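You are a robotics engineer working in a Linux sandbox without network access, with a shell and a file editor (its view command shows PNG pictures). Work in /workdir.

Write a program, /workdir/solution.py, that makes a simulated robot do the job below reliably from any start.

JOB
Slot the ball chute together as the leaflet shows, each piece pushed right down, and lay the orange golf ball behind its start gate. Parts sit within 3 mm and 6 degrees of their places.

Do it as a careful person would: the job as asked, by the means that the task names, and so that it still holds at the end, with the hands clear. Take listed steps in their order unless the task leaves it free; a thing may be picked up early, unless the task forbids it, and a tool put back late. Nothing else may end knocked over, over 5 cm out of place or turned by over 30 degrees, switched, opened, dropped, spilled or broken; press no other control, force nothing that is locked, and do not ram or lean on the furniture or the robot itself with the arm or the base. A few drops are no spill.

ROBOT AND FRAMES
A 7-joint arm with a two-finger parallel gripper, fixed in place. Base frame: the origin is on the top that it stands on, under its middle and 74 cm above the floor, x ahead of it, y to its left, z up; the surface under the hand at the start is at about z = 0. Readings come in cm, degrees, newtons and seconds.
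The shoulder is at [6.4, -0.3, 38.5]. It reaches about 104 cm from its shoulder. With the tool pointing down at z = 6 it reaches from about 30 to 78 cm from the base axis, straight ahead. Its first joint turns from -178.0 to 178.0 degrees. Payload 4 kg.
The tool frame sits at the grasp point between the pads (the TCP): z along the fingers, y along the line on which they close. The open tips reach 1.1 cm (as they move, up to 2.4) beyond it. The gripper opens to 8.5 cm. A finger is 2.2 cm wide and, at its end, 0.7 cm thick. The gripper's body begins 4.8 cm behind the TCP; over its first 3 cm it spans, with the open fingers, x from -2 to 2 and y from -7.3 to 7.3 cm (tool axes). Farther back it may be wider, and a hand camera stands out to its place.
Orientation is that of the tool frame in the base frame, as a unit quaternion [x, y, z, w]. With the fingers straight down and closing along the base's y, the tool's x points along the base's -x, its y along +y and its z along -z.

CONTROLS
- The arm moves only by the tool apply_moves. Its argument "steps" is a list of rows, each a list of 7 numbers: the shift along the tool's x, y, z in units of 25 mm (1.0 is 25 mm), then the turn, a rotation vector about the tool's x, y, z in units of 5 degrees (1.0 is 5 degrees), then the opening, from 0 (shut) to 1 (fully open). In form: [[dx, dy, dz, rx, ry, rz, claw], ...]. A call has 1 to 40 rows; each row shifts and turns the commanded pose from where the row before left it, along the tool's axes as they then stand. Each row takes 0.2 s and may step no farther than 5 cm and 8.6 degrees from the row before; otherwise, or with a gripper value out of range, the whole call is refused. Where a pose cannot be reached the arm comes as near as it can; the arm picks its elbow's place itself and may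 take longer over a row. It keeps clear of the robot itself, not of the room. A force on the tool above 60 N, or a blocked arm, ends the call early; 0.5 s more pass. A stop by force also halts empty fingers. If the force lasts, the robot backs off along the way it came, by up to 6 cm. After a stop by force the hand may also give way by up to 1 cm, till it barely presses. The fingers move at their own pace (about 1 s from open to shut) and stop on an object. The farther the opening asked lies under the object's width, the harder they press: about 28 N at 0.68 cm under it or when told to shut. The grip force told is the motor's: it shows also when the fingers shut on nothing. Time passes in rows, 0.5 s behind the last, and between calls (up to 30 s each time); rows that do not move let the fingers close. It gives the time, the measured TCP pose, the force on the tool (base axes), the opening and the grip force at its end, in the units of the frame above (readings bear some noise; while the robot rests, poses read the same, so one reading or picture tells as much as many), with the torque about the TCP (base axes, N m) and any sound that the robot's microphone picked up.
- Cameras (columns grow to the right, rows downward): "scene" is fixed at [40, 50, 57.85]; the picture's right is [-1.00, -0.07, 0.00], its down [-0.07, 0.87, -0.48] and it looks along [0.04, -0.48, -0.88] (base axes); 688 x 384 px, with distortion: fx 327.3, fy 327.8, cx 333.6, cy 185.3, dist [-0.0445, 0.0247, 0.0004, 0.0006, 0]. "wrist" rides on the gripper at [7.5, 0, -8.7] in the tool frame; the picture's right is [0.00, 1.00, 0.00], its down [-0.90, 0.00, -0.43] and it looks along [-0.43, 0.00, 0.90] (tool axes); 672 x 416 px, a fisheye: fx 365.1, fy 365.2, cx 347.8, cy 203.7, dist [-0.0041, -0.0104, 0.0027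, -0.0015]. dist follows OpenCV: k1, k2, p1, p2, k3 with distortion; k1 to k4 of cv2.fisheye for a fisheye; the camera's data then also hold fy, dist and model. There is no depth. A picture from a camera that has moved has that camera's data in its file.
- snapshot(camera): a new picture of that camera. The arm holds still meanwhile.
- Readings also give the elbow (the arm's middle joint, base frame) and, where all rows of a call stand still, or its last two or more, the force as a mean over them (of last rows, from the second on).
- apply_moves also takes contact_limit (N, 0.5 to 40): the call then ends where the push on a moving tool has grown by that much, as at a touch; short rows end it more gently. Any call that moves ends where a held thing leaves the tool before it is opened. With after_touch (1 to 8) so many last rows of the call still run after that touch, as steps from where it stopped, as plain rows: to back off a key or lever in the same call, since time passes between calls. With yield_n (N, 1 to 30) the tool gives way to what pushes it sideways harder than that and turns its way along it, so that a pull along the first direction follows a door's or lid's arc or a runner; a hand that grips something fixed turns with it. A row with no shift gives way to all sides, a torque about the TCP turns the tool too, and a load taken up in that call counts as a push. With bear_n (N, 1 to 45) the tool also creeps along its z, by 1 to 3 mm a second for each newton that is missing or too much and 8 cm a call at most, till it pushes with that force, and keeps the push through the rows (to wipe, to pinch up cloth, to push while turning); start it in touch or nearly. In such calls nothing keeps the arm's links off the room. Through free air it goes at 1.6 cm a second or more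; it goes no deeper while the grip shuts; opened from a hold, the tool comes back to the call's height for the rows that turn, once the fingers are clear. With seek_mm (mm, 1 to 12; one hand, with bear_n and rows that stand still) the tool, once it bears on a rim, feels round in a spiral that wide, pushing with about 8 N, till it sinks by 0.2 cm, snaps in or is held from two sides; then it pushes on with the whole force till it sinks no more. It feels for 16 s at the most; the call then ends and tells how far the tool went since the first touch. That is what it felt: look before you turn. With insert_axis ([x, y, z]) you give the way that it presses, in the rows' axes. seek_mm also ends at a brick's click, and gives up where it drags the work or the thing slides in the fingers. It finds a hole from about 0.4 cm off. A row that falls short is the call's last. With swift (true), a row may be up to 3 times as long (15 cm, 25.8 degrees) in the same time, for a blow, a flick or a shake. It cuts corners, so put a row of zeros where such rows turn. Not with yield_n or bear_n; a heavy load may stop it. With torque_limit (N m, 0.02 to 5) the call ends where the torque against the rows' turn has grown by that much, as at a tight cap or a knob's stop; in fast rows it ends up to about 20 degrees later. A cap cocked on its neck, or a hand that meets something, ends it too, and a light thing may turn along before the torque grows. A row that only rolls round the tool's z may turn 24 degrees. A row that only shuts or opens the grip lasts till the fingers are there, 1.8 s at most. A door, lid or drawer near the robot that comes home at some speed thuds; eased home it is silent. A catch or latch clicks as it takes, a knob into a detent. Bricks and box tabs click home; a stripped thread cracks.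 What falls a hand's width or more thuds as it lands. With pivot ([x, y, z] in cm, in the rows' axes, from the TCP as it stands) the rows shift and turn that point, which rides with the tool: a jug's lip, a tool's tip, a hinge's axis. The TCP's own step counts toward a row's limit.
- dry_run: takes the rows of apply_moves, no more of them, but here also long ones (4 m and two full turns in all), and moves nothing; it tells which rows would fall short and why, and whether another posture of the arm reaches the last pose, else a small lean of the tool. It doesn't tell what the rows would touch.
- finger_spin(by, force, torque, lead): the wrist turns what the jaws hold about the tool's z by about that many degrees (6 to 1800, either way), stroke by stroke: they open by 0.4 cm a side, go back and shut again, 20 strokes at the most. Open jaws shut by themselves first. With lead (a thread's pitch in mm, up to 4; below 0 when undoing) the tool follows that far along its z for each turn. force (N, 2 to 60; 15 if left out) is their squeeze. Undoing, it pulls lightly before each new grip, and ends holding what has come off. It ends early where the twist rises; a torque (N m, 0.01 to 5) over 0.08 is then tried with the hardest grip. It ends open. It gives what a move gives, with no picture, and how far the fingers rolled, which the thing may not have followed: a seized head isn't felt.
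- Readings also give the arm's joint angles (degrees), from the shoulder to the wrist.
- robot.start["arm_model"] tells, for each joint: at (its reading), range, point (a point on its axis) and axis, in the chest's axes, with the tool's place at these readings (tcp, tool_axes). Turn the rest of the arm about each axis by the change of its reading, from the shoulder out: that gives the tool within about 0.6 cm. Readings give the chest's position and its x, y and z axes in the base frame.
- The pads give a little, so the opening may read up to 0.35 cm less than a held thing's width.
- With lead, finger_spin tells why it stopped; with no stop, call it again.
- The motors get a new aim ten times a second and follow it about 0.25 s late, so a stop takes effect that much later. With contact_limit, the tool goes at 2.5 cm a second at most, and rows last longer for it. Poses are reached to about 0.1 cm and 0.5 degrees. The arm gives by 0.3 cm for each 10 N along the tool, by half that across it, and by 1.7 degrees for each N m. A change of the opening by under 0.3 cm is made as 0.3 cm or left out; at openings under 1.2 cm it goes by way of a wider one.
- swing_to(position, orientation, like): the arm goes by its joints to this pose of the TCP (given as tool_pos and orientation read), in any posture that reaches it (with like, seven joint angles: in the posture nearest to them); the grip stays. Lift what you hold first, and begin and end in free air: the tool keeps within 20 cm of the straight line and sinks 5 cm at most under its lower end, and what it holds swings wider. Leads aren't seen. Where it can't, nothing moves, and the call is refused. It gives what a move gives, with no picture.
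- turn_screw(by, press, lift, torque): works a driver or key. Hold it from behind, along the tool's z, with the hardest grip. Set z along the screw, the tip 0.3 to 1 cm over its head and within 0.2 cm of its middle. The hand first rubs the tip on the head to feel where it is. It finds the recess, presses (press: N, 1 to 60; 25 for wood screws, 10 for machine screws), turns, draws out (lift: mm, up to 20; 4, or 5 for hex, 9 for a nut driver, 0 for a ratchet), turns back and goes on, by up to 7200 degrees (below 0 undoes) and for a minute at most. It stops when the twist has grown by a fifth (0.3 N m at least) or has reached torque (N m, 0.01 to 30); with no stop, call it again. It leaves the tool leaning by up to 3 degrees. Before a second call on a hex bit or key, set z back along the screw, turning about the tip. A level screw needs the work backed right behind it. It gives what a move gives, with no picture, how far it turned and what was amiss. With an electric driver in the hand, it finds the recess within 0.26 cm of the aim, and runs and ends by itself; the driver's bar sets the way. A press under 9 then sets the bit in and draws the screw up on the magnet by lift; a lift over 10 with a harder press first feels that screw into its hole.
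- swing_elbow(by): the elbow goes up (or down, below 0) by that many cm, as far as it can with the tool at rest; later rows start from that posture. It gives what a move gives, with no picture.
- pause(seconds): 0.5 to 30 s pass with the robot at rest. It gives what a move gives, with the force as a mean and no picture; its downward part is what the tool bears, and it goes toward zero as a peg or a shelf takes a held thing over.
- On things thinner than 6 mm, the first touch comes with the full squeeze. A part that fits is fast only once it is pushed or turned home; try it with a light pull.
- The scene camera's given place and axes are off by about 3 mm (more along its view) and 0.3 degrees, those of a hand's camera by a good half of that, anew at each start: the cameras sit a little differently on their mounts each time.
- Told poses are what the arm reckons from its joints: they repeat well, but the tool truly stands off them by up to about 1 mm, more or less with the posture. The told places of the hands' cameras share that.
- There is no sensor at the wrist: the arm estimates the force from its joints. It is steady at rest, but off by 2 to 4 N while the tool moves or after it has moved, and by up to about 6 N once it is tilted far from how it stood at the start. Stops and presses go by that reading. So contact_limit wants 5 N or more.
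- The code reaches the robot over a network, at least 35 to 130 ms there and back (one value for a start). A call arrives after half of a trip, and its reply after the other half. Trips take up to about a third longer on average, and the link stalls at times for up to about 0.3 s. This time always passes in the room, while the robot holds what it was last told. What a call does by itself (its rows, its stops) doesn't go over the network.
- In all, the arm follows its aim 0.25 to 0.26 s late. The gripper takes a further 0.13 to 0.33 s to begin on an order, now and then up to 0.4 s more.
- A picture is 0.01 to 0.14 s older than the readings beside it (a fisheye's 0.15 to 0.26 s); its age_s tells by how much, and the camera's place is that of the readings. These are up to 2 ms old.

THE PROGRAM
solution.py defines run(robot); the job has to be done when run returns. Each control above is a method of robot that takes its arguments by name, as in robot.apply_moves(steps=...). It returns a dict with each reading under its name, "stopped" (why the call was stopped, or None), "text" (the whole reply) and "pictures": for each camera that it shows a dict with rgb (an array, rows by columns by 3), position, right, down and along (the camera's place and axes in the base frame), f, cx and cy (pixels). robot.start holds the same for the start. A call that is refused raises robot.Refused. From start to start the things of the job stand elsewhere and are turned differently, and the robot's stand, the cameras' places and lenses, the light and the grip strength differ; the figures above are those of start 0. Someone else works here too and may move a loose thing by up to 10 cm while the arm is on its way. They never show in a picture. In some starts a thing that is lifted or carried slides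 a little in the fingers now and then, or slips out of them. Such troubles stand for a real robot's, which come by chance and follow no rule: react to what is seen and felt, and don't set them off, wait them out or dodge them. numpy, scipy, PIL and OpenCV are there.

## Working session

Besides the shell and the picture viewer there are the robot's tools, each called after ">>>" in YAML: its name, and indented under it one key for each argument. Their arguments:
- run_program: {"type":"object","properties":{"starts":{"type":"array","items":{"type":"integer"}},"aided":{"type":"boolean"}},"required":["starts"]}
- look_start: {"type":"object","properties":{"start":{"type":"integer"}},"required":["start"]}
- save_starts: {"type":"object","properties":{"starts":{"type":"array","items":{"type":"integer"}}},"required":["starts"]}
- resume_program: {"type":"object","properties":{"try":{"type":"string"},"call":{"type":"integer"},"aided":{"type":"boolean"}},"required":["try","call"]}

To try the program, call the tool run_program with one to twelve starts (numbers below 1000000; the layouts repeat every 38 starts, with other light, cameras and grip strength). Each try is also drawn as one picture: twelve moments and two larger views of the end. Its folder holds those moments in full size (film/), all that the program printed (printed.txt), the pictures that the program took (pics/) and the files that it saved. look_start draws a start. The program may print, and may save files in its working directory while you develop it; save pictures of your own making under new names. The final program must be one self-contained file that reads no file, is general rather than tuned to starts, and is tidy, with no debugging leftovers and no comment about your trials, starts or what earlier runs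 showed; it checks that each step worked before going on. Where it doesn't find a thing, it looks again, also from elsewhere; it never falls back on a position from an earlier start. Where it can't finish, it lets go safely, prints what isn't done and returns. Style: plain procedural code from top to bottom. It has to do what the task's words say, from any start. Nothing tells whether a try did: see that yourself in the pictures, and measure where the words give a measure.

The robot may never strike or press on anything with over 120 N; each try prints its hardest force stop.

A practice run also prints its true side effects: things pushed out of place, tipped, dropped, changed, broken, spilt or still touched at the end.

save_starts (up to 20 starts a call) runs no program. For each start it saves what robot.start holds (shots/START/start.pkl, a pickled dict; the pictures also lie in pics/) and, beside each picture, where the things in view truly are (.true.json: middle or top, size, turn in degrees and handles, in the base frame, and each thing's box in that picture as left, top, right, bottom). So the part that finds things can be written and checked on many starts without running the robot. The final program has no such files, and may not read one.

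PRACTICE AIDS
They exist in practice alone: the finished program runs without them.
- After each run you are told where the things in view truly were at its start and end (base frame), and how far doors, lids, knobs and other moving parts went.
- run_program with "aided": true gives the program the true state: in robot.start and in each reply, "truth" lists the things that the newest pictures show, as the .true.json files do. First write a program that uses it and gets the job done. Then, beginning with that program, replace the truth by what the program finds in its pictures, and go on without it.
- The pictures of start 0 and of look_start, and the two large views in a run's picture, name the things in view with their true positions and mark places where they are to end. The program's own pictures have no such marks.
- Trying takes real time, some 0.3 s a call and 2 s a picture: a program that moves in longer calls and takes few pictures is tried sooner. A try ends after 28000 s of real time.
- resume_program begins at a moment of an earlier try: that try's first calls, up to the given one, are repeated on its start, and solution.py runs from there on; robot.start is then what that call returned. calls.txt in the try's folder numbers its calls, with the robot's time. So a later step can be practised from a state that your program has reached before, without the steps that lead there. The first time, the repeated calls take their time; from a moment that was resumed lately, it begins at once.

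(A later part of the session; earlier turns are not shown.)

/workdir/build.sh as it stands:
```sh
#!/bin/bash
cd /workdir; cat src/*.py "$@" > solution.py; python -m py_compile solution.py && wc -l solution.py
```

```bash
cd /workdir && cat src/e_plan.py
```

```text
# ---------------------------------------------------------------- choosing grips

APPROACH = 5.0
PINCH_OPENING = 2.5

# Where the pads may pinch a piece's faces: x, y and the turn of the hand that suits the spot best.
PINCH_SPOTS = {"tall brace": [(0, 6.4, 0)], "short brace": [(0, 1.7, 0)], "gate": [(0, 3.6, 0)],
               "first side": [(-3.6, 7.58, -SLOPE)], "second side": [(-3.6, 7.58, -SLOPE)]}

# Where they may span a piece from edge to edge: x, y, the direction in which they close and the width there.
SIDE_SPANS = [(x, (13.17 - 0.728 * x) / 4.06, 80, (13.17 - 0.728 * x) / 2.06 + 0.3) for x in (1.5, 5.5, 8.5)]
SPAN_SPOTS = {"tall brace": [(0, 8.9, 0, 2.0), (3.9, 3.61, 90, 7.22), (-3.9, 3.61, 90, 7.22)],
              "short brace": [(0, 0.96, 90, 4.12), (3.7, 1.51, 90, 3.02), (-3.7, 1.51, 90, 3.02)],
              "gate": [(x, 3.62, 90, 4.36) for x in (0, 1.4, -1.4)],
              "bed": [(x, 0, 90, 4.5) for x in (6, 9, 13, 18)],
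              "first side": SIDE_SPANS, "second side": SIDE_SPANS}


def make_grip(tool, width, pinch, cost):
    return {"tool": tool, "width": width, "pinch": pinch, "cost": cost,
            "open": PINCH_OPENING if pinch else min(width + 1.2, FULL_OPENING)}


def grips_of(name):
    """The ways to hold a thing, each with the tool's pose in the thing's own frame."""
    if name == "ball":
        return [make_grip(turn(Z, yaw) @ DOWN @ turn(Y, pitch) @ turn(X, roll) @ shift(0, 0, -1.45), 2 * BALL_RADIUS, False, 0)
                for yaw, pitch, roll in itertools.product(range(0, 360, 45), (0, 20, -20), (0, 15, -15))]
    grips = []
    for (x, y, best), angle, flip in itertools.product(PINCH_SPOTS.get(name, ()), range(-90, 91, 10), (0, 180)):
        tool = shift(x, y, 0) @ turn(Z, best + angle) @ turn(X, 90) @ turn(Z, flip) @ shift(0, 0, -1.4)
        grips.append(make_grip(tool, CARD, True, abs(angle) / 30))
    rolls = (0, 4, -4, 8, -8, 12, -12, 15, -15) if name == "bed" else (0,)
    for rank, (x, y, direction, width) in enumerate(SPAN_SPOTS[name]):
        for face, flip, pitch, roll, depth in itertools.product((0, 180), (0, 180), (0, 20, -20, 35, -35, 45, -45, 55, -55),
                                                                rolls, (0.25, 0.9, 1.4)):
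            back = tip_reach(width) - (depth - 1.1 * abs(np.sin(np.radians(pitch)))) / np.cos(np.radians(pitch))
            tool = shift(x, y, 0) @ turn(Z, direction - 90 + flip) @ turn(X, face + roll) @ turn(Y, pitch) @ shift(0, 0, -back)
            grips.append(make_grip(tool, width, False, 0.3 * rank + abs(roll) / 5 + 2 * (1.4 - depth)))
    return grips


def twins_of(name):
    """The turns after which a thing looks the same."""
    if name == "ball":
        return [turn(Y, pitch) @ turn(Z, yaw) for pitch in (0, -SLOPE, SLOPE) for yaw in range(0, 360, 45)]
    return [np.eye(4), turn(Y, 180)] if name in ("tall brace", "short brace", "gate") else [np.eye(4)]


def goals_of(name):
    """The places in the chute at which to let a thing go, as (what carries it, its pose on that, the kind of place)."""
    seat = shift(-0.35, 0, 0.85) @ BALL_SEAT if name == "ball" else SEATS[name]
    return [("base", seat @ twin, "seat") for twin in twins_of(name)]


def slot_places(name):
    """The ways in which a piece can stand in the racks' slots: on an end or upright."""
    poses = []
    if "brace" in name:
        poses += [RACKED[name] @ twin for twin in twins_of(name)]
    if "side" in name:
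        poses.append(RACKED[name] @ shift(0.6, 0.8, 0) @ turn(Z, 4.2))
    for angle, flip in itertools.product((0, 90, -90) if name == "gate" else (90, -90), (0, 180)):
        turned = turn(Y, flip) @ turn(Z, angle)
        x, y, _ = placed(turned, points_of(name)).T
        foot = x[y < y.min() + 1.7]
        if foot.min() < middle_of(name, turned)[0] < foot.max():
            for slot_x, slot_y, length in RACK_SLOTS:
                play = (length - np.ptp(foot)) / 2 - 0.4
                for along in () if play < 0 else (0,) if play < 2 else (-play, 0, play):
                    poses.append(shift(slot_x, slot_y + along, SLOT_FLOOR) @ ACROSS
                                 @ shift(-(foot.min() + foot.max()) / 2, -y.min(), 0) @ turned)
    return [("board", pose, "slot") for pose in poses]


def flat_places(name):
    """The ways in which a piece can lie on the battens, on a rack or on the base."""
    if name == "bed" or "side" in name:
        spots, yaws = [("board", 21.5, 0.5, 2.0), ("board", -21, 0, 2.6), ("board", -5, -10, 2.2)], range(0, 360, 90)
    else:
        spots, yaws = [("base", 3, 0, 0), ("board", -5, -9, 2.2), ("board", -21, -6, 2.6)], range(0, 360, 45)
    return [(carrier, shift(x, y, z + CARD / 2) @ turn(Z, yaw) @ turn(X, face) @ shift(*-SHAPES[name]["middle"]), "flat")
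            for (carrier, x, y, z), yaw, face in itertools.product(spots, yaws, (0, 180))]


def stopovers_of(job, name):
    """The free places where a piece can be put down to be gripped anew."""
    free = []
    for carrier, pose, kind in [] if name == "ball" else slot_places(name) + flat_places(name):
        points = placed(job["poses"][carrier] @ pose, points_of(name))
        others = [other for other in job["poses"] if other not in (name, carrier, "board")]
        if all(distance_to(other, job["poses"][other], points).min() > 0.4 for other in others):
            free.append((carrier, pose, kind))
    return free


def grip_cost(job, name, pose, grip):
    """How good a grip is for taking a thing from this pose or leaving it there; infinite if it won't do."""
    tool = pose @ grip["tool"]
    if tool[2, 2] > -0.4:
        return np.inf
    cost = strain(tool) + 2 * sum(norm(tool - failed) < 0.7 for failed in job["failed"])
    if cost == np.inf:
        return cost
    scene = {"poses": {**job["poses"], name: pose}}
    near = tool @ shift(0, 0, -APPROACH)
    if hand_room(scene, [tool], grip["open"]) < 0:
        return np.inf
    spare = 0.42 if name == "ball" else 0
    if hand_room(scene, [raised(tool, height) for height in (0, 2, 5)], grip["width"], name) < spare:
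        return np.inf
    way = [tool @ shift(0, 0, -APPROACH / 2)] + [raised(near, height) for height in (0, 3, 7)]
    return cost if hand_room(scene, way, grip["open"]) >= 0 else np.inf


def plan_move(job, name):
    """The grip and the place for the first move on the easiest way to bring a thing to its seat."""
    grips, goals = grips_of(name), goals_of(name)

    def costs_at(places):
        poses = [job["poses"][carrier] @ pose for carrier, pose, _ in places]
        return np.reshape([grip_cost(job, name, pose, grip) for pose in poses for grip in grips], (-1, len(grips)))

    effort = np.array([3 + grip["cost"] for grip in grips])
    taking = effort + [grip_cost(job, name, job["poses"][name], grip) for grip in grips]
    places, costs = goals, costs_at(goals)
    if name == "bed":
        level = raised(job["poses"]["base"] @ SEATS[name] @ turn(Y, -SLOPE), 4)
        costs += [strain(level @ grip["tool"]) for grip in grips]
    if (taking + costs).min() > 11:
        others = stopovers_of(job, name)
        places, costs = goals + others, np.vstack([costs, costs_at(others)])
    remaining = np.where(np.arange(len(places)) < len(goals), 0, np.inf)
    for _ in range(3):
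        remaining = np.minimum(remaining, (costs + effort + (costs + remaining[:, None]).min(0)).min(1))
    totals = taking + costs + remaining[:, None]
    if totals.min() == np.inf:
        raise LookupError(f"the hand can't get hold of the {name} where it lies")
    place, grip = np.unravel_index(totals.argmin(), totals.shape)
    return grips[grip], places[place]
```

```bash
cd /workdir && cat src/f_job.py
```

```text
# ---------------------------------------------------------------- looking

SURE = 0.55


def wrist_view(job):
    job["reading"] = job["robot"].pause(seconds=0.5)
    picture = job["robot"].snapshot(camera="wrist")["pictures"]["wrist"]
    return make_view(picture, tool_pose(job), job["reading"]["opening"])


def views_from(job, tools):
    """Pictures, with the fingers out of the way, from those of the poses that the arm gets to."""
    views = []
    for tool in tools:
        try:
            travel(job, within_reach(tool))
        except RuntimeError:
            continue
        if job["opening"] < FULL_OPENING and not job["held"]:
            set_fingers(job, FULL_OPENING)
        views.append(wrist_view(job))
        trust_reading(job, 0.2)
    if not views:
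        raise RuntimeError("the arm can't get there to look")
    return views


def look_at(job, point, facing, height, spacing):
    """Two pictures from either side over a point and a slanting one; the camera faces along the given line."""
    tools = [shift(point[0], point[1], height) @ turn(Z, heading(facing) + flip) @ DOWN for flip in (0, 180)]
    tool = min(tools, key=lambda pose: abs(wrist_of(pose)[2]))
    slanting = min(tool @ shift(9, 0, 1) @ turn(Y, -20), tool @ shift(-12, 0, 1) @ turn(Y, 30), key=strain)
    tools = sorted([tool @ shift(-1, y, 0) for y in (spacing, -spacing)], key=lambda pose: norm(pose - job["aim"]))
    clear = []
    for tool in (tools[0], slanting, tools[1]):
        higher = (within_reach(raised(tool, extra)) for extra in range(0, 20, 2))
        clear += itertools.islice((pose for pose in higher if hand_room(job, [pose], FULL_OPENING) > 0.9), 1)
    return views_from(job, clear)


def find_board(job):
    """Finds the work board in the first pictures, or else by looking round the table."""
    start = job["robot"].start
    views = [make_view(start["pictures"]["scene"]), make_view(start["pictures"]["wrist"], job["aim"], start["opening"])]
    rise(job, 32)
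    for azimuth in (45, 0, 90, -45, -90, None):
        pose = find_level(job, views, "board", SHOULDER * (1, 1, 0), 90)
        if max(support(job, [view], "board", fit_pose(job, [view], "board", pose, LEVEL)) for view in views) > SURE:
            job["poses"]["board"] = pose
            return
        if azimuth is not None:
            views = views_from(job, [turn(Z, azimuth) @ shift(52, 0, 38) @ DOWN])
            views.append(make_view(job["robot"].snapshot(camera="scene")["pictures"]["scene"]))
    raise RuntimeError("the work board is nowhere to be seen")


def survey(job):
    """Finds the board and the base, and measures the wrist camera's mounting error on them."""
    find_board(job)
    board = job["poses"]["board"]
    first = views_from(job, [board @ shift(0, 0, 32) @ turn(Z, -90) @ DOWN])
    board = job["poses"]["board"] = find_level(job, first, "board", board[:3, 3] * (1, 1, 0), 5)
    base = job["poses"]["base"] = find_level(job, first, "base", placed(board, (BOARD_TOP + BASE_THICKNESS) * Z), 25)
    job["poses"].update({name: board @ pose for name, pose in RACKED.items()})
    ways = ((-90, 25, 0, 20), (-90, -15, -20, 19), (0, 0, -25, 19), (45, 0, 20, 17))
    views = first + views_from(job, [base @ turn(Z, yaw) @ turn(X, roll) @ turn(Y, -pitch) @ DOWN @ shift(0, 0, -distance)
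                                     for yaw, roll, pitch, distance in ways])
    calibrate_mount(job, views)
    job["bias"] = reading_bias(views)
    job["aim"] = shift(*job["bias"]) @ job["aim"]
    job["poses"].update({name: job["poses"]["board"] @ pose for name, pose in RACKED.items()})
    job["poses"]["ball"] = find_ball(job, views, board[:3, 3])
    if support(job, views, "base", job["poses"]["base"]) < SURE:
        find_carriers_again(job)


def follow(job, carrier, pose):
    """Notes a new pose of the board or the base; the things that it carries go along."""
    change = pose @ inv(job["poses"][carrier])
    for name in ["base"] + job["done"] if carrier == "base" else job["poses"]:
        job["poses"][name] = change @ job["poses"][name]


def find_carriers_again(job):
    """Searches anew for the board and the base, in case they have been moved."""
    views = look_at(job, job["poses"]["base"][:3, 3], job["poses"]["board"][:3, 1], 30, 8)
    for carrier in ("board", "base"):
        old = job["poses"][carrier]
        old_support = support(job, views, carrier, old)
        new = find_level({**job, "poses": {"board": job["poses"]["board"]}}, views, carrier, old[:3, 3], 20)
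        follow(job, carrier, new)
        if apart(carrier, old, new) < 0.3 or support(job, views, carrier, new) < max(old_support, SURE):
            follow(job, carrier, old)


def check_carrier(job, views, carrier):
    """Measures the board or the base anew if enough of it shows. False if there is no sign of it where it was."""
    pose = fit_pose(job, views, carrier, job["poses"][carrier], SLIDING)
    found = edges_found(job, views, carrier, pose)
    if sum(found) > max(40, SURE * len(found)):
        follow(job, carrier, pose)
        return True
    return any(support(job, views, name, fit_pose(job, views, name, job["poses"][name], SLIDING, radii=(3, 2))) > SURE
               for name in [carrier] + job["done"])


def nearest_seat(job, name, pose):
    seats = [job["poses"]["base"] @ SEATS[name] @ twin for twin in twins_of(name)]
    return min(seats, key=lambda seat: norm(turn_between(seat, pose)))


def is_seated(job, name, pose):
    """Whether a thing in this pose is right down in its place."""
    if name == "ball":
        return bool((abs((inv(job["poses"]["base"]) @ pose - BALL_SEAT)[:3, 3]) < (0.6, 0.6, 0.4)).all())
    seat = nearest_seat(job, name, pose)
    miss = middle_of(name, pose) - middle_of(name, seat)
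    return norm(miss) < 0.35 and abs(miss[2]) < 0.2 and norm(turn_between(seat, pose)) < 5.5


def inspect(job, name, guess):
    """Looks closely at where a thing is thought to be, from more sides if it is astray; notes its pose if it is there."""
    board, pose, views = job["poses"]["board"], guess, []
    lengthwise = name in ("bed", "first side", "second side") and abs(guess[:3, 0] @ board[:3, 1]) > 0.7
    for facing in (0, 1) if lengthwise else (1, 0):
        job["poses"][name], middle = pose, middle_of(name, pose)
        views = aligned(job, views + look_at(job, middle, board[:3, facing], 16, 11))
        at_chute = norm(middle[:2] - job["poses"]["base"][:2, 3]) < 10
        if at_chute:
            check_carrier(job, views, "base")
        del job["poses"][name]
        if name == "ball":
            pose = find_ball(job, views, middle) @ turn(Z, heading(board[:3, 0]))
        else:
            pose = measure_piece(job, views, name, [pose] + [nearest_seat(job, name, pose)] * int(at_chute))
        sureness = support(job, views, name, pose)
        found = sureness > (SURE if name == "ball" else SURE + 0.1)
        in_order = name == "ball" or is_seated(job, name, pose) or apart(name, pose, board @ RACKED[name]) < 0.5
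        if found and in_order or sureness < SURE:
            break
    if found:
        job["poses"][name] = pose
    return found


def locate(job, name):
    """Finds a thing: where it was last, else round there, else anywhere on and beside the board."""
    last = job["poses"].get(name)
    if last is not None and inspect(job, name, last):
        return
    find_carriers_again(job)
    board = job["poses"]["board"]
    centres = [placed(board, (x, y, 0)) for x, y in ((0, 0), (-20, 0), (20, 0), (0, -18), (-38, 0), (38, 0))]
    for centre in centres if last is None else [middle_of(name, last)] + centres:
        views = aligned(job, look_at(job, centre, board[:3, 1], 26, 11))
        pose = find_ball(job, views, centre) if name == "ball" else find_piece(job, views, name, centre)
        if support(job, views, name, pose) > SURE and inspect(job, name, pose):
            return
    raise LookupError(f"the {name} is nowhere to be seen")


def review(job):
    """Looks the chute over, and strikes off the steps whose pieces have plainly left their places."""
    base = job["poses"]["base"]
    views = aligned(job, look_at(job, placed(base, -3 * X), base[:3, 0], 20, 13))
    if not check_carrier(job, views, "base"):
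        find_carriers_again(job)
        return
    for name in list(job["done"]):
        found = edges_found(job, views, name, fit_pose(job, views, name, job["poses"][name], SLIDING))
        if len(found) > 40 and np.mean(found) < 0.4:
            job["done"].remove(name)


# ---------------------------------------------------------------- handling

# The heights over its seat at which a piece is lined up anew, each just before it meets a slot.
LINE_UPS = {"tall brace": (1.45,), "short brace": (1.45,), "first side": (7.7, 4.0), "second side": (7.7, 4.0),
            "gate": (3.3, 1.8), "ball": (2.5,)}

# The tries at one place: how far the aim is shifted across the slot and along it.
FEELING = [(0, 0), (0, 0), (0.07, 0.15), (-0.07, -0.15), (0.07, -0.15), (-0.07, 0.15), (0.14, 0), (-0.14, 0)]


def check_grip(job):
    """Takes a picture and measures from it how the held thing sits in the fingers."""
    view, held = wrist_view(job), job["held"]
    view["tool"] = view["camera"] @ inv(held["first view"]["camera"]) @ held["first view"]["tool"]
    pose = job["poses"].pop(held["name"])
    match = match_ball if held["name"] == "ball" else match_flutes if held["grip"]["pinch"] else match_outline
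    place, sureness = match(job, view, held)
    if sureness > 0.35:
        held["place"], pose = place, view["tool"] @ place
    job["poses"][held["name"]] = pose
    return view


def close_fingers(job, name, grip):
    """Pinches faces with full force, but takes edges gently and by feel. True if the thing is between the pads."""
    if grip["pinch"]:
        set_fingers(job, 0)
        return 0.25 < job["reading"]["opening"] < CARD + 0.25
    for squeeze in (0.7,) if name == "ball" else (0.55, 0.85, 1.15):
        set_fingers(job, grip["width"] - squeeze)
        if job["reading"]["opening"] > job["opening"] + 0.3:
            return job["reading"]["opening"] < grip["width"] + 0.6
    return False


def pick_up(job, name, grip):
    tool = job["poses"][name] @ grip["tool"]
    job["failed"].append(tool)
    job["opening"] = grip["open"]
    travel(job, tool @ shift(0, 0, -APPROACH))
    if not move(job, [tool], 0.5, contact_limit=10):
        raise RuntimeError("the fingers met something on the way to it")
    settle(job, tool, 2 * Z)
    if not close_fingers(job, name, grip):
        raise RuntimeError("the fingers did not close on it")
    job["failed"].pop()
    view = wrist_view(job)
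    place = between_pads(name, grip, inv(view["tool"]) @ job["poses"][name])
    job["held"] = {"name": name, "grip": grip, "place": place, "first place": place, "first view": view,
                   "least opening": job["opening"] + 0.1}
    if not move(job, [within_reach(raised(job["aim"], 3))], 0.5, contact_limit=20):
        raise RuntimeError("it is stuck")
    check_grip(job)


def line_ups(job, name, place):
    """The poses at which the held thing is lined up on its way down to a place."""
    carrier, pose, kind = place
    goal = job["poses"][carrier] @ pose
    if kind == "seat" and name == "bed":
        brace = job["poses"]["base"] @ SEATS["tall brace"]
        if norm(placed(brace, 10 * Y) - placed(job["poses"]["tall brace"], 10 * Y)) > 0.25:
            brace = job["poses"]["tall brace"]
        return [shift(*placed(brace, height * Y)) @ turn(Z, heading(goal[:3, 0])) for height in (11.3, 10.0)]
    return [raised(goal, height) for height in (LINE_UPS[name] if kind == "seat" else (2.0,))]


def lower_into(job, place, offset):
    """Lowers the held thing into a place, aside by the offset; True if it got right down."""
    held, (carrier, pose, kind) = job["held"], place
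    name, goal = held["name"], job["poses"][carrier] @ pose
    for stage in line_ups(job, name, place):
        tool = shift(*offset) @ stage @ inv(held["place"])
        if not move(job, [raised(tool, max(job["aim"][2, 3] - tool[2, 3], 0)), tool], 0.5, contact_limit=12):
            return False
        settle(job, tool, held["place"][:3, 3])
    if kind == "seat" and name == "bed":
        check_grip(job)
        if job["poses"][name][2, 3] - stage[2, 3] > 0.35:
            return False
    slotted = name not in ("bed", "ball") and kind != "flat"
    way = step_between(stage, raised(goal, 0.3 * slotted))
    tools = [shift(*offset) @ nudged(stage, share * way) @ inv(held["place"]) for share in (0.25, 0.5, 0.75, 1)]
    if move(job, tools, 0.25, contact_limit=14) and slotted:
        for depth in (0.7, 1.0, 1.3):
            move(job, [raised(tools[-1], -depth)], 0.25)
            if job["reading"]["contact_force"][2] > 10:
                break
    if name != "ball":
        check_grip(job)
    return (middle_of(name, job["poses"][name]) - middle_of(name, goal))[2] < (0.3 if slotted else 0.6)


def release(job):
    grip, job["held"] = job["held"]["grip"], None
    move(job, [raised(job["aim"], max(0, tool_pose(job)[2, 3] - job["aim"][2, 3]))])
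    set_fingers(job, min(grip["open"], grip["width"] + 1.1))
    move(job, [job["aim"] @ shift(0, 0, -APPROACH)], 1.0)


def put_down(job, place):
    """Carries the held thing to a place and lets go once it is down; feels round a little where it sticks."""
    held, (carrier, pose, kind) = job["held"], place
    name, least_strain, located = held["name"], np.inf, carrier == "board"
    for across, along in FEELING:
        hover = line_ups(job, name, place)[0]
        through = unit(hover[:3, 0 if name in ("bed", "ball") or kind == "flat" else 2] * (1, 1, 0))
        tool = hover @ inv(held["place"])
        least_strain = min(least_strain, strain(tool))
        if strain(tool) > least_strain + 1.5:
            break
        # From a little aside the camera sees past the held thing.
        travel(job, within_reach(shift(*np.copysign(2, tool[2, 1]) * tool[:3, 1] + 3 * Z) @ tool))
        if not check_carrier(job, [check_grip(job)], carrier) and not located:
            find_carriers_again(job)
            located = True
        elif lower_into(job, place, across * (2 if name == "bed" else 1) * through + along * np.cross(Z, through)):
            release(job)
            return
    job["failed"].append(job["poses"][carrier] @ pose @ held["grip"]["tool"])
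    raise RuntimeError("it would not go down into its place")


def let_go(job):
    """Frees the hand after a setback: what it holds goes back to its rack, or is set down where it is."""
    if job["held"]:
        name, grip = job["held"]["name"], {**job["held"]["grip"], "tool": inv(job["held"]["place"])}
        places = stopovers_of(job, name)
        costs = [grip_cost(job, name, job["poses"][carrier] @ pose, grip) for carrier, pose, _ in places]
        if min(costs, default=np.inf) < np.inf:
            with contextlib.suppress(RuntimeError):
                put_down(job, places[np.argmin(costs)])
    if job["held"]:
        with contextlib.suppress(RuntimeError):
            name = job["held"]["name"]
            height = placed(job["poses"][name], points_of(name))[:, 2].min() - BOARD_TOP
            move(job, [raised(job["aim"], -height)], 0.3, contact_limit=6)
            release(job)
    if job["opening"] < FULL_OPENING:
        set_fingers(job, min(job["reading"]["opening"] + 1.2, FULL_OPENING))
        move(job, [job["aim"] @ shift(0, 0, -APPROACH)], 1.0)


def assemble(job):
    """Takes the steps in the leaflet's order. A step is done only when its thing is seen to sit in its place."""
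    upset = False
    for _ in range(36):
        if len(job["done"]) == len(STEPS):
            return
        name = next(name for name in STEPS if name not in job["done"])
        try:
            locate(job, name)
            if upset and job["done"]:
                review(job)
            upset = False
            if is_seated(job, name, job["poses"][name]):
                job["done"].append(name)
            elif all(earlier in job["done"] for earlier in STEPS[:STEPS.index(name)]):
                grip, place = plan_move(job, name)
                pick_up(job, name, grip)
                put_down(job, place)
        except (RuntimeError, job["robot"].Refused) as setback:
            print(f"{name}: {setback}")
            upset = True
            let_go(job)


def run(robot):
    job = {"robot": robot, "reading": robot.start, "opening": FULL_OPENING, "mount": np.eye(4), "bias": np.zeros(3),
           "poses": {}, "done": [], "failed": [], "held": None}
    job["aim"] = tool_pose(job)
    try:
        survey(job)
        assemble(job)
    except (LookupError, RuntimeError, robot.Refused) as reason:
        print(f"Stopped: {reason}.")
    rise(job, 24)
    undone = [name for name in STEPS if name not in job["done"]]
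    if undone:
        print(f"Not in place: {', '.join(undone)}.")
    else:
        print("The chute is slotted together and the ball lies behind its gate.")
```

```bash
cd /workdir && cat dev/trace.py dev/drop.py tr.sh dev/ed.py && ./build.sh dev/trace.py && ls runs | tail -3
```

```text
# ================= development tracing (not part of the final program)
import pickle, time, copy, traceback
np.set_printoptions(suppress=True,floatmode='fixed',precision=2,linewidth=220)
_LOG=open('trace.txt','w'); _D={'depth':0,'rec':[],'job':None,'calls':0,'truth':None}
def _six(T,ref=np.eye(4)):
    E=inv(ref)@T; return np.r_[E[:3,3],turn_between(np.eye(4),E)]
def _log(*a):
    j=_D['job']; print('%3d %5.0f'%(_D['calls'],j['reading']['time'] if j else 0),' '*_D['depth'],*a,file=_LOG,flush=True)
_TN={'bed':'chute bed','first side':'chute side','second side':'chute side','gate':'start gate','ball':'orange golf ball','base':'chute base','board':'chute work board'}
def _true(name,pose):
    if not _D['truth']: return ''
    m=middle_of(name,pose)-(0.9*Z if name=='base' else 0)
    c=[t for t in _D['truth'] if t['name']==_TN.get(name,name)]
    if not c: return ''
    t=min(c,key=lambda t:norm(t['centre']-m))
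    return 'ERR %s true tilt %s yaw %s'%((m-t['centre'])@_D['job']['poses']['board'][:3,:3],t['tilt'],t['yaw'])
class _Proxy:
    def __init__(s,r): s.r=r; s.start=r.start; s.Refused=r.Refused
    def __getattr__(s,k):
        def f(**kw):
            r=getattr(s.r,k)(**kw); _D['calls']+=1
            if 'joint angles' in r: _D.setdefault('J',[]).append(r['joint angles'])
            if k=='swing_to': _log('SWING',_D['J'][-2],_D['J'][-1])
            if r.get('truth'): _D['truth']=r['truth']
            if r.get('stopped'): _log('STOP',r['stopped'],r.get('contact_force'),r.get('joint angles'))
            if 'would fall short' in r: _log('DRY',r['would fall short'][:200])
            if 'heard' in r: _log('HEARD',r['heard'])
            if 'contact_force' in r and norm(r['contact_force'])>22: _log('FORCE',r['contact_force'])
            return r
        return f
def _slim(v): return (v['lens'],v['tool'],v.get('opening'))
def _state(job): return {'mount':job['mount'].copy(),'poses':copy.deepcopy(job['poses']),'failed':list(job.get('failed',[])),'done':list(job.get('done',[]))}
def _wrap(name,before=None,after=None):
    f=globals()[name]
    def g(*a,**k):
        if isinstance(a[0],dict) and 'robot' in a[0]: _D['job']=a[0]
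        c=before(*a,**k) if before else None
        _D['depth']+=1
        try: r=f(*a,**k)
        finally: _D['depth']-=1
        if after: after(r,c,*a,**k)
        return r
    globals()[name]=g
_wrap('make_view',None,lambda r,c,p,t=None,o=None:r.update(opening=o))
_wrap('survey',None,lambda r,c,j:_log('survey mount',_six(j['mount']),'bias',j['bias'],'base',_six(j['poses']['base'],j['poses']['board']),j['poses']['base'][2,3].round(2),_true('base',j['poses']['base'])))
def _sup(r,c,j,v,n,p): _D['sup']=round(r,2); _D['pose']=p
_wrap('support',None,_sup)
_wrap('views_from',None,lambda r,c,j,t:_D.update(views=r))
def _insp(r,c,j,n,p):
    q=_D['pose']; _D['rec'].append(('inspect',_D['calls'],n,c,[_slim(v) for v in _D['views']],p,q,_D['truth']))
    s=j['poses']['base']@(BALL_SEAT if n=='ball' else SEATS[n]); m=(middle_of(n,q)-middle_of(n,s))@j['poses']['base'][:3,:3]
    _log('inspect',n,r,_D['sup'],'moved',_six(q,p),'SEAT %s %s'%(m,min((turn_between(s@t,q)@j['poses']['base'][:3,:3] for t in twins_of(n)),key=norm)) if norm(m)<4 else '',_true(n,q))
_wrap('inspect',lambda j,*a:_state(j),_insp)
def _fp(r,c,j,v,n,ce):
    _D['rec'].append(('find',_D['calls'],n,_state(j),[_slim(x) for x in v],ce,r,_D['truth']))
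    _log('find_piece',n,round(support(j,v,n,r),2),_six(r,j['poses']['board']),_true(n,r),'%.0fs'%(time.time()-c))
_wrap('find_piece',lambda *a:time.time(),_fp)
def _m(r,c,j,v,h):
    d=_six(r[0]@inv(h['place']),shift(0,0,1.4)); d[:3]=placed(r[0]@inv(h['place']),1.4*Z)-1.4*Z
    _D['rec'].append(('match',_D['calls'],h['name'],_state(j),[_slim(v),_slim(h['first view'])],{k:x for k,x in h.items() if k!='first view'},r,_D['truth']))
    _log('SLID' if norm(d[:3])>.2 or norm(d[3:])>2 else 'grip',h['name'],round(float(r[1]),2),d,v['opening'],_true(h['name'],v['tool']@r[0]))
_wrap('match_flutes',None,_m); _wrap('match_outline',None,_m)
_wrap('check_carrier',lambda j,v,c:j['poses'][c],lambda r,c,j,v,n:_log('carrier',n,r,_D['sup'],_six(j['poses'][n],c),_true(n,j['poses'][n])) if len(v)==1 or not r else None)
def _pl0(j,n):
    _D['rec'].append(('plan',_D['calls'],n,_state(j))); return time.time()
_wrap('plan_move',_pl0,lambda r,c,j,n:_log('PLAN',n,'pinch' if r[0]['pinch'] else 'span',_six(r[0]['tool']),r[1][2],_six(r[1][1]),'wrist',np.array(wrist_of(j['poses'][n]@r[0]['tool'])),np.array(wrist_of(j['poses'][r[1][0]]@r[1][1]@r[0]['tool'])),'%.0fs'%(time.time()-c)))
_wrap('set_fingers',None,lambda r,c,j,o:_log('fingers',round(o,2),j['reading']['opening'],j['reading']['gripper_force'],j['reading']['contact_force'],j['reading']['joint angles']) if j['reading']['gripper_force']>1 else None)
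_wrap('lower_into',None,lambda r,c,j,p,o:_log('lower' if r else 'BLOCKED',j['held']['name'],o,'miss',(middle_of(j['held']['name'],j['poses'][j['held']['name']])-middle_of(j['held']['name'],j['poses'][p[0]]@p[1]))@j['poses'][p[0]][:3,:3],j['reading']['contact_force']))
_wrap('let_go',lambda j:_log('LETGO',traceback.format_exc().strip().splitlines()[-1]))
_run=run
def run(robot):
    t=time.time()
    try: _run(_Proxy(robot))
    finally:
        _log('real time',round(time.time()-t),np.min(_D['J'],0)[[2,4,5,6]].round().astype(int),np.max(_D['J'],0)[[2,4,5,6]].round().astype(int)); pickle.dump(_D['rec'],open('rec.pkl','wb'))
def _s0(j,t,p=(0,0,0)):
    _D['settle']=(t,p,[placed(t,p)-placed(tool_pose(j),p)])
def _s1(r,c,j,t,p=(0,0,0)):
    m=np.array(_D.pop('settle')[2])@j['poses']['board'][:3,:3]; _log('settle',len(m)-1,' '.join('%d,%d,%d'%tuple(np.round(100*x)) for x in m),'rot',turn_between(t,tool_pose(j))@j['poses']['board'][:3,:3])
_wrap('settle',_s0,_s1)
_wrap('move',None,lambda r,c,j,*a,**k:_D['settle'][2].append(placed(*_D['settle'][:2])-placed(tool_pose(j),_D['settle'][1])) if 'settle' in _D else None)


# ================= development: let pieces fall on purpose to practise the recovery
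_move=move; _DR={}
def move(job,poses,step=4.0,**limits):
    if not _DR:
        g=_DR['g']=np.random.default_rng(int(job['robot'].start['pictures']['scene']['rgb'].sum())); _DR['todo']=set(g.choice(_CHOICE,_COUNT,replace=False))
    h=job['held']
    if h and h['name'] in _DR['todo'] and step==4.0 and len(poses)>2:
        _DR['todo'].discard(h['name']); rows=rows_through(job,poses,step,8.0); k=int(_DR['g'].integers(1,len(rows)+1))
        _log('DROP',h['name'],k,'of',len(rows))
        rows=rows[:k]; rows[-1][6]=min(1,(h['grip']['width']+.7)/8.53)
        for i in range(0,k,40): job['robot'].apply_moves(steps=rows[i:i+40])
        job['robot'].apply_moves(steps=[[0]*6+rows[-1][6:]]*2)
        job['reading']=job['robot'].apply_moves(steps=[[0]*6+[job['opening']/8.53]]*2); job['aim']=tool_pose(job)
        _log('opening',job['reading']['opening'],h['least opening'])
        return _move(job,[job['aim']])
    return _move(job,poses,step,**limits)
_CHOICE,_COUNT=[*SEATS,'ball'],1
#!/bin/bash
# usage: tr.sh run [grep pattern]
sed 's/true tilt/t/; s/  */ /g; s/\[ /[/g; s/\([ \[-]\)0\./\1./g; s/stopped in row//; s/the force on the tool changed by as much as was asked; the commanded pose now lies on the row.s line, as far along as the tool got/touch/' /workdir/runs/$1/trace.txt | grep -E "${2:-.}" | cut -c1-${3:-170}
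import re
def sub(f,a,b):
    p='/workdir/src/'+f+'.py'; s=open(p).read(); assert s.count(a)>=1,(f,a); open(p,'w').write(s.replace(a,b))
def func(f,name,text):
    """replace top-level function 'name' by text"""
    p='/workdir/src/'+f+'.py'; s=open(p).read(); i=s.index('def '+name+'(')
    m=re.search(r'\n\n\n',s[i:]); j=i+m.start() if m else len(s)-1
    s=s[:i]+text.strip('\n')+s[j:] if text.strip() else s[:i]+s[j+3:]
    open(p,'w').write(s)
1471 solution.py
023_start84
023_start85
023_start86
```

>>> run_program:
  starts: [86,87,88,90,92,94,97,63]

```text
start 86: the program ran to its end; ended at 516 s after 422 calls; force stops 0; side effects: none; picture: runs/024_start86/film.png
truly, at the start (base frame, cm): tall brace middle [40.0, 32.0, 6.8], turned -180.0 degrees; short brace middle [40.0, 38.0, 3.2], turned -180.0 degrees; chute bed middle [31.0, 62.5, 2.3], turned 0.0 degrees; chute side middle [31.0, 17.5, 6.3], turned 0.0 degrees; chute side middle [31.0, 22.5, 6.3], turned 0.0 degrees; start gate middle [40.0, 44.0, 3.9], turned -180.0 degrees; orange golf ball middle [40.0, 50.0, 4.0], turned 90.0 degrees; chute base middle [25.5, 41.0, 1.5], turned 90.0 degrees; chute work board middle [31.0, 41.0, 1.3], turned 90.0 degrees; ball chute leaflet middle [0.2, 43.7, 13.3], turned 96.0 degrees
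truly, at the end (base frame, cm): tall brace middle [25.5, 32.5, 7.0], turned -180.0 degrees; short brace middle [25.5, 44.0, 3.3], turned -180.0 degrees; chute bed middle [25.4, 41.4, 6.8], turned 90.0 degrees; chute side middle [28.3, 41.3, 7.7], turned 90.0 degrees; chute side middle [22.7, 41.3, 7.7], turned 90.0 degrees; start gate middle [25.5, 40.3, 9.5], turned -180.0 degrees; orange golf ball middle [25.4, 38.0, 10.6], turned 143.0 degrees; chute work board middle [31.0, 41.0, 1.3], turned 90.0 degrees; chute base middle [25.5, 41.0, 1.5], turned 90.0 degrees; ball chute leaflet middle [0.2, 43.7, 13.3], turned 96.0 degrees; green long-sleeved shirt middle [31.9, -0.1, 2.6], its own corners (two of the hem, then the upper outer ends) [[36.5, 0.5, 0.3], [37.0, -3.9, 0.1], [29.4, -6.2, 1.6], [24.0, 3.5, 0.4]], the middle of its top edge [28.6, -9.9, 0.2], 17% lying open
The chute is slotted together and the ball lies behind its gate.

start 87: the program ran to its end; ended at 506 s after 418 calls; force stops 0; side effects: none; picture: runs/024_start87/film.png
truly, at the start (base frame, cm): tall brace middle [40.0, 42.0, 6.8], turned -180.0 degrees; short brace middle [40.0, 48.0, 3.2], turned -180.0 degrees; chute bed middle [31.0, 72.5, 2.3], turned 0.0 degrees; chute side middle [31.0, 27.5, 6.3], turned 0.0 degrees; chute side middle [31.0, 32.5, 6.3], turned 0.0 degrees; start gate middle [40.0, 54.0, 3.9], turned -180.0 degrees; orange golf ball middle [40.0, 60.0, 4.0], turned 90.0 degrees; green long-sleeved shirt middle [31.9, 9.9, 2.6], its own corners (two of the hem, then the upper outer ends) [[36.5, 10.5, 0.3], [37.0, 6.1, 0.1], [29.4, 3.8, 1.6], [24.0, 13.5, 0.4]], the middle of its top edge [28.6, 0.1, 0.2], 17% lying open; chute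 work board middle [31.0, 51.0, 1.3], turned 90.0 degrees; chute base middle [25.5, 51.0, 1.5], turned 90.0 degrees
truly, at the end (base frame, cm): tall brace middle [25.5, 42.5, 7.0], turned -180.0 degrees; short brace middle [25.5, 54.0, 3.4], turned -180.0 degrees; chute bed middle [25.6, 51.4, 6.8], turned 90.0 degrees; chute side middle [28.3, 51.3, 7.7], turned 90.0 degrees; chute side middle [22.6, 51.2, 7.7], turned 90.0 degrees; start gate middle [25.4, 50.3, 9.5], turned -180.0 degrees; orange golf ball middle [25.5, 48.0, 10.6], turned 141.0 degrees; chute work board middle [31.0, 51.0, 1.3], turned 90.0 degrees; chute base middle [25.5, 51.0, 1.5], turned 90.0 degrees; ball chute leaflet middle [2.6, 52.4, 13.3], turned 86.0 degrees; green long-sleeved shirt middle [31.9, 9.9, 2.6], its own corners (two of the hem, then the upper outer ends) [[36.5, 10.5, 0.3], [37.0, 6.1, 0.1], [29.4, 3.8, 1.6], [24.0, 13.5, 0.4]], the middle of its top edge [28.6, 0.1, 0.2], 17% lying open
The chute is slotted together and the ball lies behind its gate.

start 88: the program ran to its end; ended at 486 s after 419 calls; force stops 0; side effects: none; picture: runs/024_start88/film.png
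truly, at the start (base frame, cm): tall brace middle [35.0, 37.0, 6.8], turned -180.0 degrees; short brace middle [35.0, 43.0, 3.2], turned -180.0 degrees; chute bed middle [26.0, 67.5, 2.3], turned 0.0 degrees; chute side middle [26.0, 22.5, 6.3], turned 0.0 degrees; chute side middle [26.0, 27.5, 6.3], turned 0.0 degrees; start gate middle [35.0, 49.0, 3.9], turned -180.0 degrees; orange golf ball middle [35.0, 55.0, 4.0], turned 90.0 degrees; ball chute leaflet middle [-1.3, 49.0, 13.3], turned 91.0 degrees; chute base middle [20.5, 46.0, 1.5], turned 90.0 degrees; chute work board middle [26.0, 46.0, 1.3], turned 90.0 degrees
truly, at the end (base frame, cm): tall brace middle [20.6, 37.4, 7.0], turned -180.0 degrees; short brace middle [20.6, 48.9, 3.4], turned -180.0 degrees; chute bed middle [20.6, 46.4, 6.8], turned 90.0 degrees; chute side middle [23.4, 46.2, 7.7], turned 90.0 degrees; chute side middle [17.8, 46.2, 7.7], turned 90.0 degrees; start gate middle [20.6, 45.3, 9.5], turned -180.0 degrees; orange golf ball middle [20.5, 42.9, 10.6], turned 140.0 degrees; chute work board middle [26.0, 46.0, 1.3], turned 90.0 degrees; chute base middle [20.5, 46.0, 1.5], turned 90.0 degrees; ball chute leaflet middle [-1.3, 49.0, 13.3], turned 91.0 degrees; green long-sleeved shirt middle [26.9, 4.9, 2.6], its own corners (two of the hem, then the upper outer ends) [[31.5, 5.5, 0.3], [32.0, 1.1, 0.1], [24.4, -1.2, 1.6], [19.0, 8.5, 0.4]], the middle of its top edge [23.6, -4.9, 0.2], 17% lying open
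The chute is slotted together and the ball lies behind its gate.

start 90: the program ran to its end; ended at 506 s after 434 calls; force stops 0; side effects: none; picture: runs/024_start90/film.png
truly, at the start (base frame, cm): tall brace middle [35.0, 47.0, 6.8], turned -180.0 degrees; short brace middle [35.0, 53.0, 3.2], turned -180.0 degrees; chute bed middle [26.0, 77.5, 2.3], turned 0.0 degrees; chute side middle [26.0, 32.5, 6.3], turned 0.0 degrees; chute side middle [26.0, 37.5, 6.3], turned 0.0 degrees; start gate middle [35.0, 59.0, 3.9], turned -180.0 degrees; orange golf ball middle [35.0, 65.0, 4.0], turned 90.0 degrees; ball chute leaflet middle [-0.7, 53.5, 13.3], turned 91.0 degrees; chute base middle [20.5, 56.0, 1.5], turned 90.0 degrees; chute work board middle [26.0, 56.0, 1.3], turned 90.0 degrees; green long-sleeved shirt middle [26.9, 14.9, 2.6], its own corners (two of the hem, then the upper outer ends) [[31.5, 15.5, 0.3], [32.0, 11.1, 0.1], [24.4, 8.8, 1.6], [19.0, 18.5, 0.4]], the middle of its top edge [23.6, 5.1, 0.2], 17% lying open
truly, at the end (base frame, cm): tall brace middle [20.5, 47.6, 7.0], turned -180.0 degrees; short brace middle [20.5, 59.1, 3.3], turned -180.0 degrees; chute bed middle [20.6, 56.6, 6.8], turned 90.0 degrees; chute side middle [23.3, 56.4, 7.7], turned 90.0 degrees; chute side middle [17.7, 56.4, 7.7], turned 90.0 degrees; start gate middle [20.5, 55.4, 9.6], turned -180.0 degrees; orange golf ball middle [20.5, 53.1, 10.6], turned 141.0 degrees; chute work board middle [26.0, 56.0, 1.3], turned 90.0 degrees; chute base middle [20.5, 56.0, 1.5], turned 90.0 degrees; ball chute leaflet middle [-0.7, 53.5, 13.3], turned 91.0 degrees; green long-sleeved shirt middle [26.9, 14.9, 2.6], its own corners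 (two of the hem, then the upper outer ends) [[31.5, 15.5, 0.3], [32.0, 11.1, 0.1], [24.4, 8.8, 1.6], [19.0, 18.5, 0.4]], the middle of its top edge [23.6, 5.1, 0.2], 17% lying open
The chute is slotted together and the ball lies behind its gate.

start 92: the program ran to its end; ended at 515 s after 420 calls; force stops 0; side effects: none; picture: runs/024_start92/film.png
truly, at the start (base frame, cm): tall brace middle [40.0, 32.0, 6.8], turned -180.0 degrees; short brace middle [40.0, 38.0, 3.2], turned -180.0 degrees; chute bed middle [31.0, 62.5, 2.3], turned 0.0 degrees; chute side middle [31.0, 17.5, 6.3], turned 0.0 degrees; chute side middle [31.0, 22.5, 6.3], turned 0.0 degrees; start gate middle [40.0, 44.0, 3.9], turned -180.0 degrees; orange golf ball middle [40.0, 50.0, 4.0], turned 90.0 degrees; chute base middle [25.5, 41.0, 1.5], turned 90.0 degrees; chute work board middle [31.0, 41.0, 1.3], turned 90.0 degrees; ball chute leaflet middle [3.9, 45.5, 13.3], turned 93.0 degrees
truly, at the end (base frame, cm): tall brace middle [25.5, 32.5, 7.0], turned -180.0 degrees; short brace middle [25.5, 44.0, 3.4], turned -180.0 degrees; chute bed middle [25.6, 41.5, 6.8], turned 90.0 degrees; chute side middle [28.4, 41.3, 7.7], turned 90.0 degrees; chute side middle [22.7, 41.3, 7.7], turned 90.0 degrees; start gate middle [25.6, 40.4, 9.5], turned -180.0 degrees; orange golf ball middle [25.5, 38.0, 10.6], turned 140.0 degrees; chute work board middle [31.0, 41.0, 1.3], turned 90.0 degrees; chute base middle [25.5, 41.0, 1.5], turned 90.0 degrees; ball chute leaflet middle [3.9, 45.5, 13.3], turned 93.0 degrees; green long-sleeved shirt middle [31.9, -0.1, 2.6], its own corners (two of the hem, then the upper outer ends) [[36.5, 0.5, 0.3],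 [37.0, -3.9, 0.1], [29.4, -6.2, 1.6], [24.0, 3.5, 0.4]], the middle of its top edge [28.6, -9.9, 0.2], 17% lying open
The chute is slotted together and the ball lies behind its gate.

start 94: the program ran to its end; ended at 516 s after 430 calls; force stops 0; side effects: none; picture: runs/024_start94/film.png
truly, at the start (base frame, cm): tall brace middle [40.0, 32.0, 6.8], turned -180.0 degrees; short brace middle [40.0, 38.0, 3.2], turned -180.0 degrees; chute bed middle [31.0, 62.5, 2.3], turned 0.0 degrees; chute side middle [31.0, 17.5, 6.3], turned 0.0 degrees; chute side middle [31.0, 22.5, 6.3], turned 0.0 degrees; start gate middle [40.0, 44.0, 3.9], turned -180.0 degrees; orange golf ball middle [40.0, 50.0, 4.0], turned 90.0 degrees; chute work board middle [31.0, 41.0, 1.3], turned 90.0 degrees; chute base middle [25.5, 41.0, 1.5], turned 90.0 degrees; ball chute leaflet middle [1.3, 44.8, 13.3], turned 97.0 degrees
truly, at the end (base frame, cm): tall brace middle [25.5, 32.6, 7.0], turned -180.0 degrees; short brace middle [25.5, 44.1, 3.3], turned -180.0 degrees; chute bed middle [25.5, 41.6, 6.8], turned 90.0 degrees; chute side middle [28.3, 41.4, 7.7], turned 90.0 degrees; chute side middle [22.7, 41.4, 7.7], turned 90.0 degrees; start gate middle [25.6, 40.4, 9.6], turned -180.0 degrees; orange golf ball middle [25.7, 38.1, 10.6], turned 144.0 degrees; chute work board middle [31.0, 41.0, 1.3], turned 90.0 degrees; chute base middle [25.5, 41.0, 1.5], turned 90.0 degrees; ball chute leaflet middle [1.3, 44.8, 13.3], turned 97.0 degrees; green long-sleeved shirt middle [31.9, -0.1, 2.6], its own corners (two of the hem, then the upper outer ends) [[36.5, 0.5, 0.3], [37.0, -3.9, 0.1], [29.4, -6.2, 1.6], [24.0, 3.5, 0.4]], the middle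 of its top edge [28.6, -9.9, 0.2], 17% lying open
The chute is slotted together and the ball lies behind its gate.

start 97: the program ran to its end; ended at 485 s after 423 calls; force stops 0; side effects: none; picture: runs/024_start97/film.png
truly, at the start (base frame, cm): tall brace middle [35.0, 47.0, 6.8], turned -180.0 degrees; short brace middle [35.0, 53.0, 3.2], turned -180.0 degrees; chute bed middle [26.0, 77.5, 2.3], turned 0.0 degrees; chute side middle [26.0, 32.5, 6.3], turned 0.0 degrees; chute side middle [26.0, 37.5, 6.3], turned 0.0 degrees; start gate middle [35.0, 59.0, 3.9], turned -180.0 degrees; orange golf ball middle [35.0, 65.0, 4.0], turned 90.0 degrees; ball chute leaflet middle [-4.6, 58.6, 13.3], turned 84.0 degrees
truly, at the end (base frame, cm): tall brace middle [20.6, 47.5, 7.0], turned -180.0 degrees; short brace middle [20.5, 59.0, 3.4], turned -180.0 degrees; chute bed middle [20.5, 56.4, 6.8], turned 90.0 degrees; chute side middle [23.4, 56.3, 7.7], turned 90.0 degrees; chute side middle [17.7, 56.3, 7.7], turned 90.0 degrees; start gate middle [20.5, 55.3, 9.6], turned -180.0 degrees; orange golf ball middle [20.5, 53.0, 10.6], turned 141.0 degrees; chute work board middle [26.0, 56.0, 1.3], turned 90.0 degrees; chute base middle [20.5, 56.0, 1.5], turned 90.0 degrees; ball chute leaflet middle [-4.6, 58.6, 13.3], turned 84.0 degrees; green long-sleeved shirt middle [26.9, 14.9, 2.6], its own corners (two of the hem, then the upper outer ends) [[31.5, 15.5, 0.3], [32.0, 11.1, 0.1], [24.4, 8.8, 1.6], [19.0, 18.5, 0.4]], the middle of its top edge [23.6, 5.1, 0.2], 17% lying open
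The chute is slotted together and the ball lies behind its gate.

start 63: the program ran to its end; ended at 510 s after 413 calls; force stops 0; side effects: none; picture: runs/024_start63/film.png
truly, at the start (base frame, cm): tall brace middle [61.5, 12.0, 6.8], turned 135.0 degrees; short brace middle [65.8, 16.2, 3.2], turned 135.0 degrees; chute bed middle [76.7, 39.9, 2.3], turned -45.0 degrees; chute side middle [44.9, 8.1, 6.3], turned -45.0 degrees; chute side middle [48.4, 11.7, 6.3], turned -45.0 degrees; start gate middle [70.0, 20.5, 3.9], turned 135.0 degrees; orange golf ball middle [74.3, 24.7, 4.0], turned 45.0 degrees; ball chute leaflet middle [44.3, 48.4, 13.3], turned 37.0 degrees; chute base middle [57.6, 28.6, 1.5], turned 45.0 degrees; chute work board middle [61.5, 24.7, 1.3], turned 45.0 degrees
truly, at the end (base frame, cm): tall brace middle [51.7, 22.6, 7.0], turned 135.0 degrees; short brace middle [59.8, 30.8, 3.3], turned 135.0 degrees; chute bed middle [58.1, 28.9, 6.8], turned 45.0 degrees; chute side middle [59.9, 26.9, 7.7], turned 45.0 degrees; chute side middle [55.9, 30.9, 7.7], turned 45.0 degrees; start gate middle [57.2, 28.2, 9.6], turned 135.0 degrees; orange golf ball middle [55.6, 26.5, 10.6], turned 178.0 degrees; chute work board middle [61.5, 24.7, 1.3], turned 45.0 degrees; chute base middle [57.7, 28.6, 1.5], turned 45.0 degrees; ball chute leaflet middle [44.3, 48.4, 13.3], turned 37.0 degrees; green long-sleeved shirt middle [33.1, -5.0, 2.6], its own corners (two of the hem, then the upper outer ends) [[36.8, -7.8, 0.3], [34.0, -11.3, 0.1], [27.0, -7.5, 1.6], [30.1, 3.2, 0.4]], the middle of its top edge [23.8, -9.5, 0.2], 17% lying open
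The chute is slotted together and the ball lies behind its gate.
```

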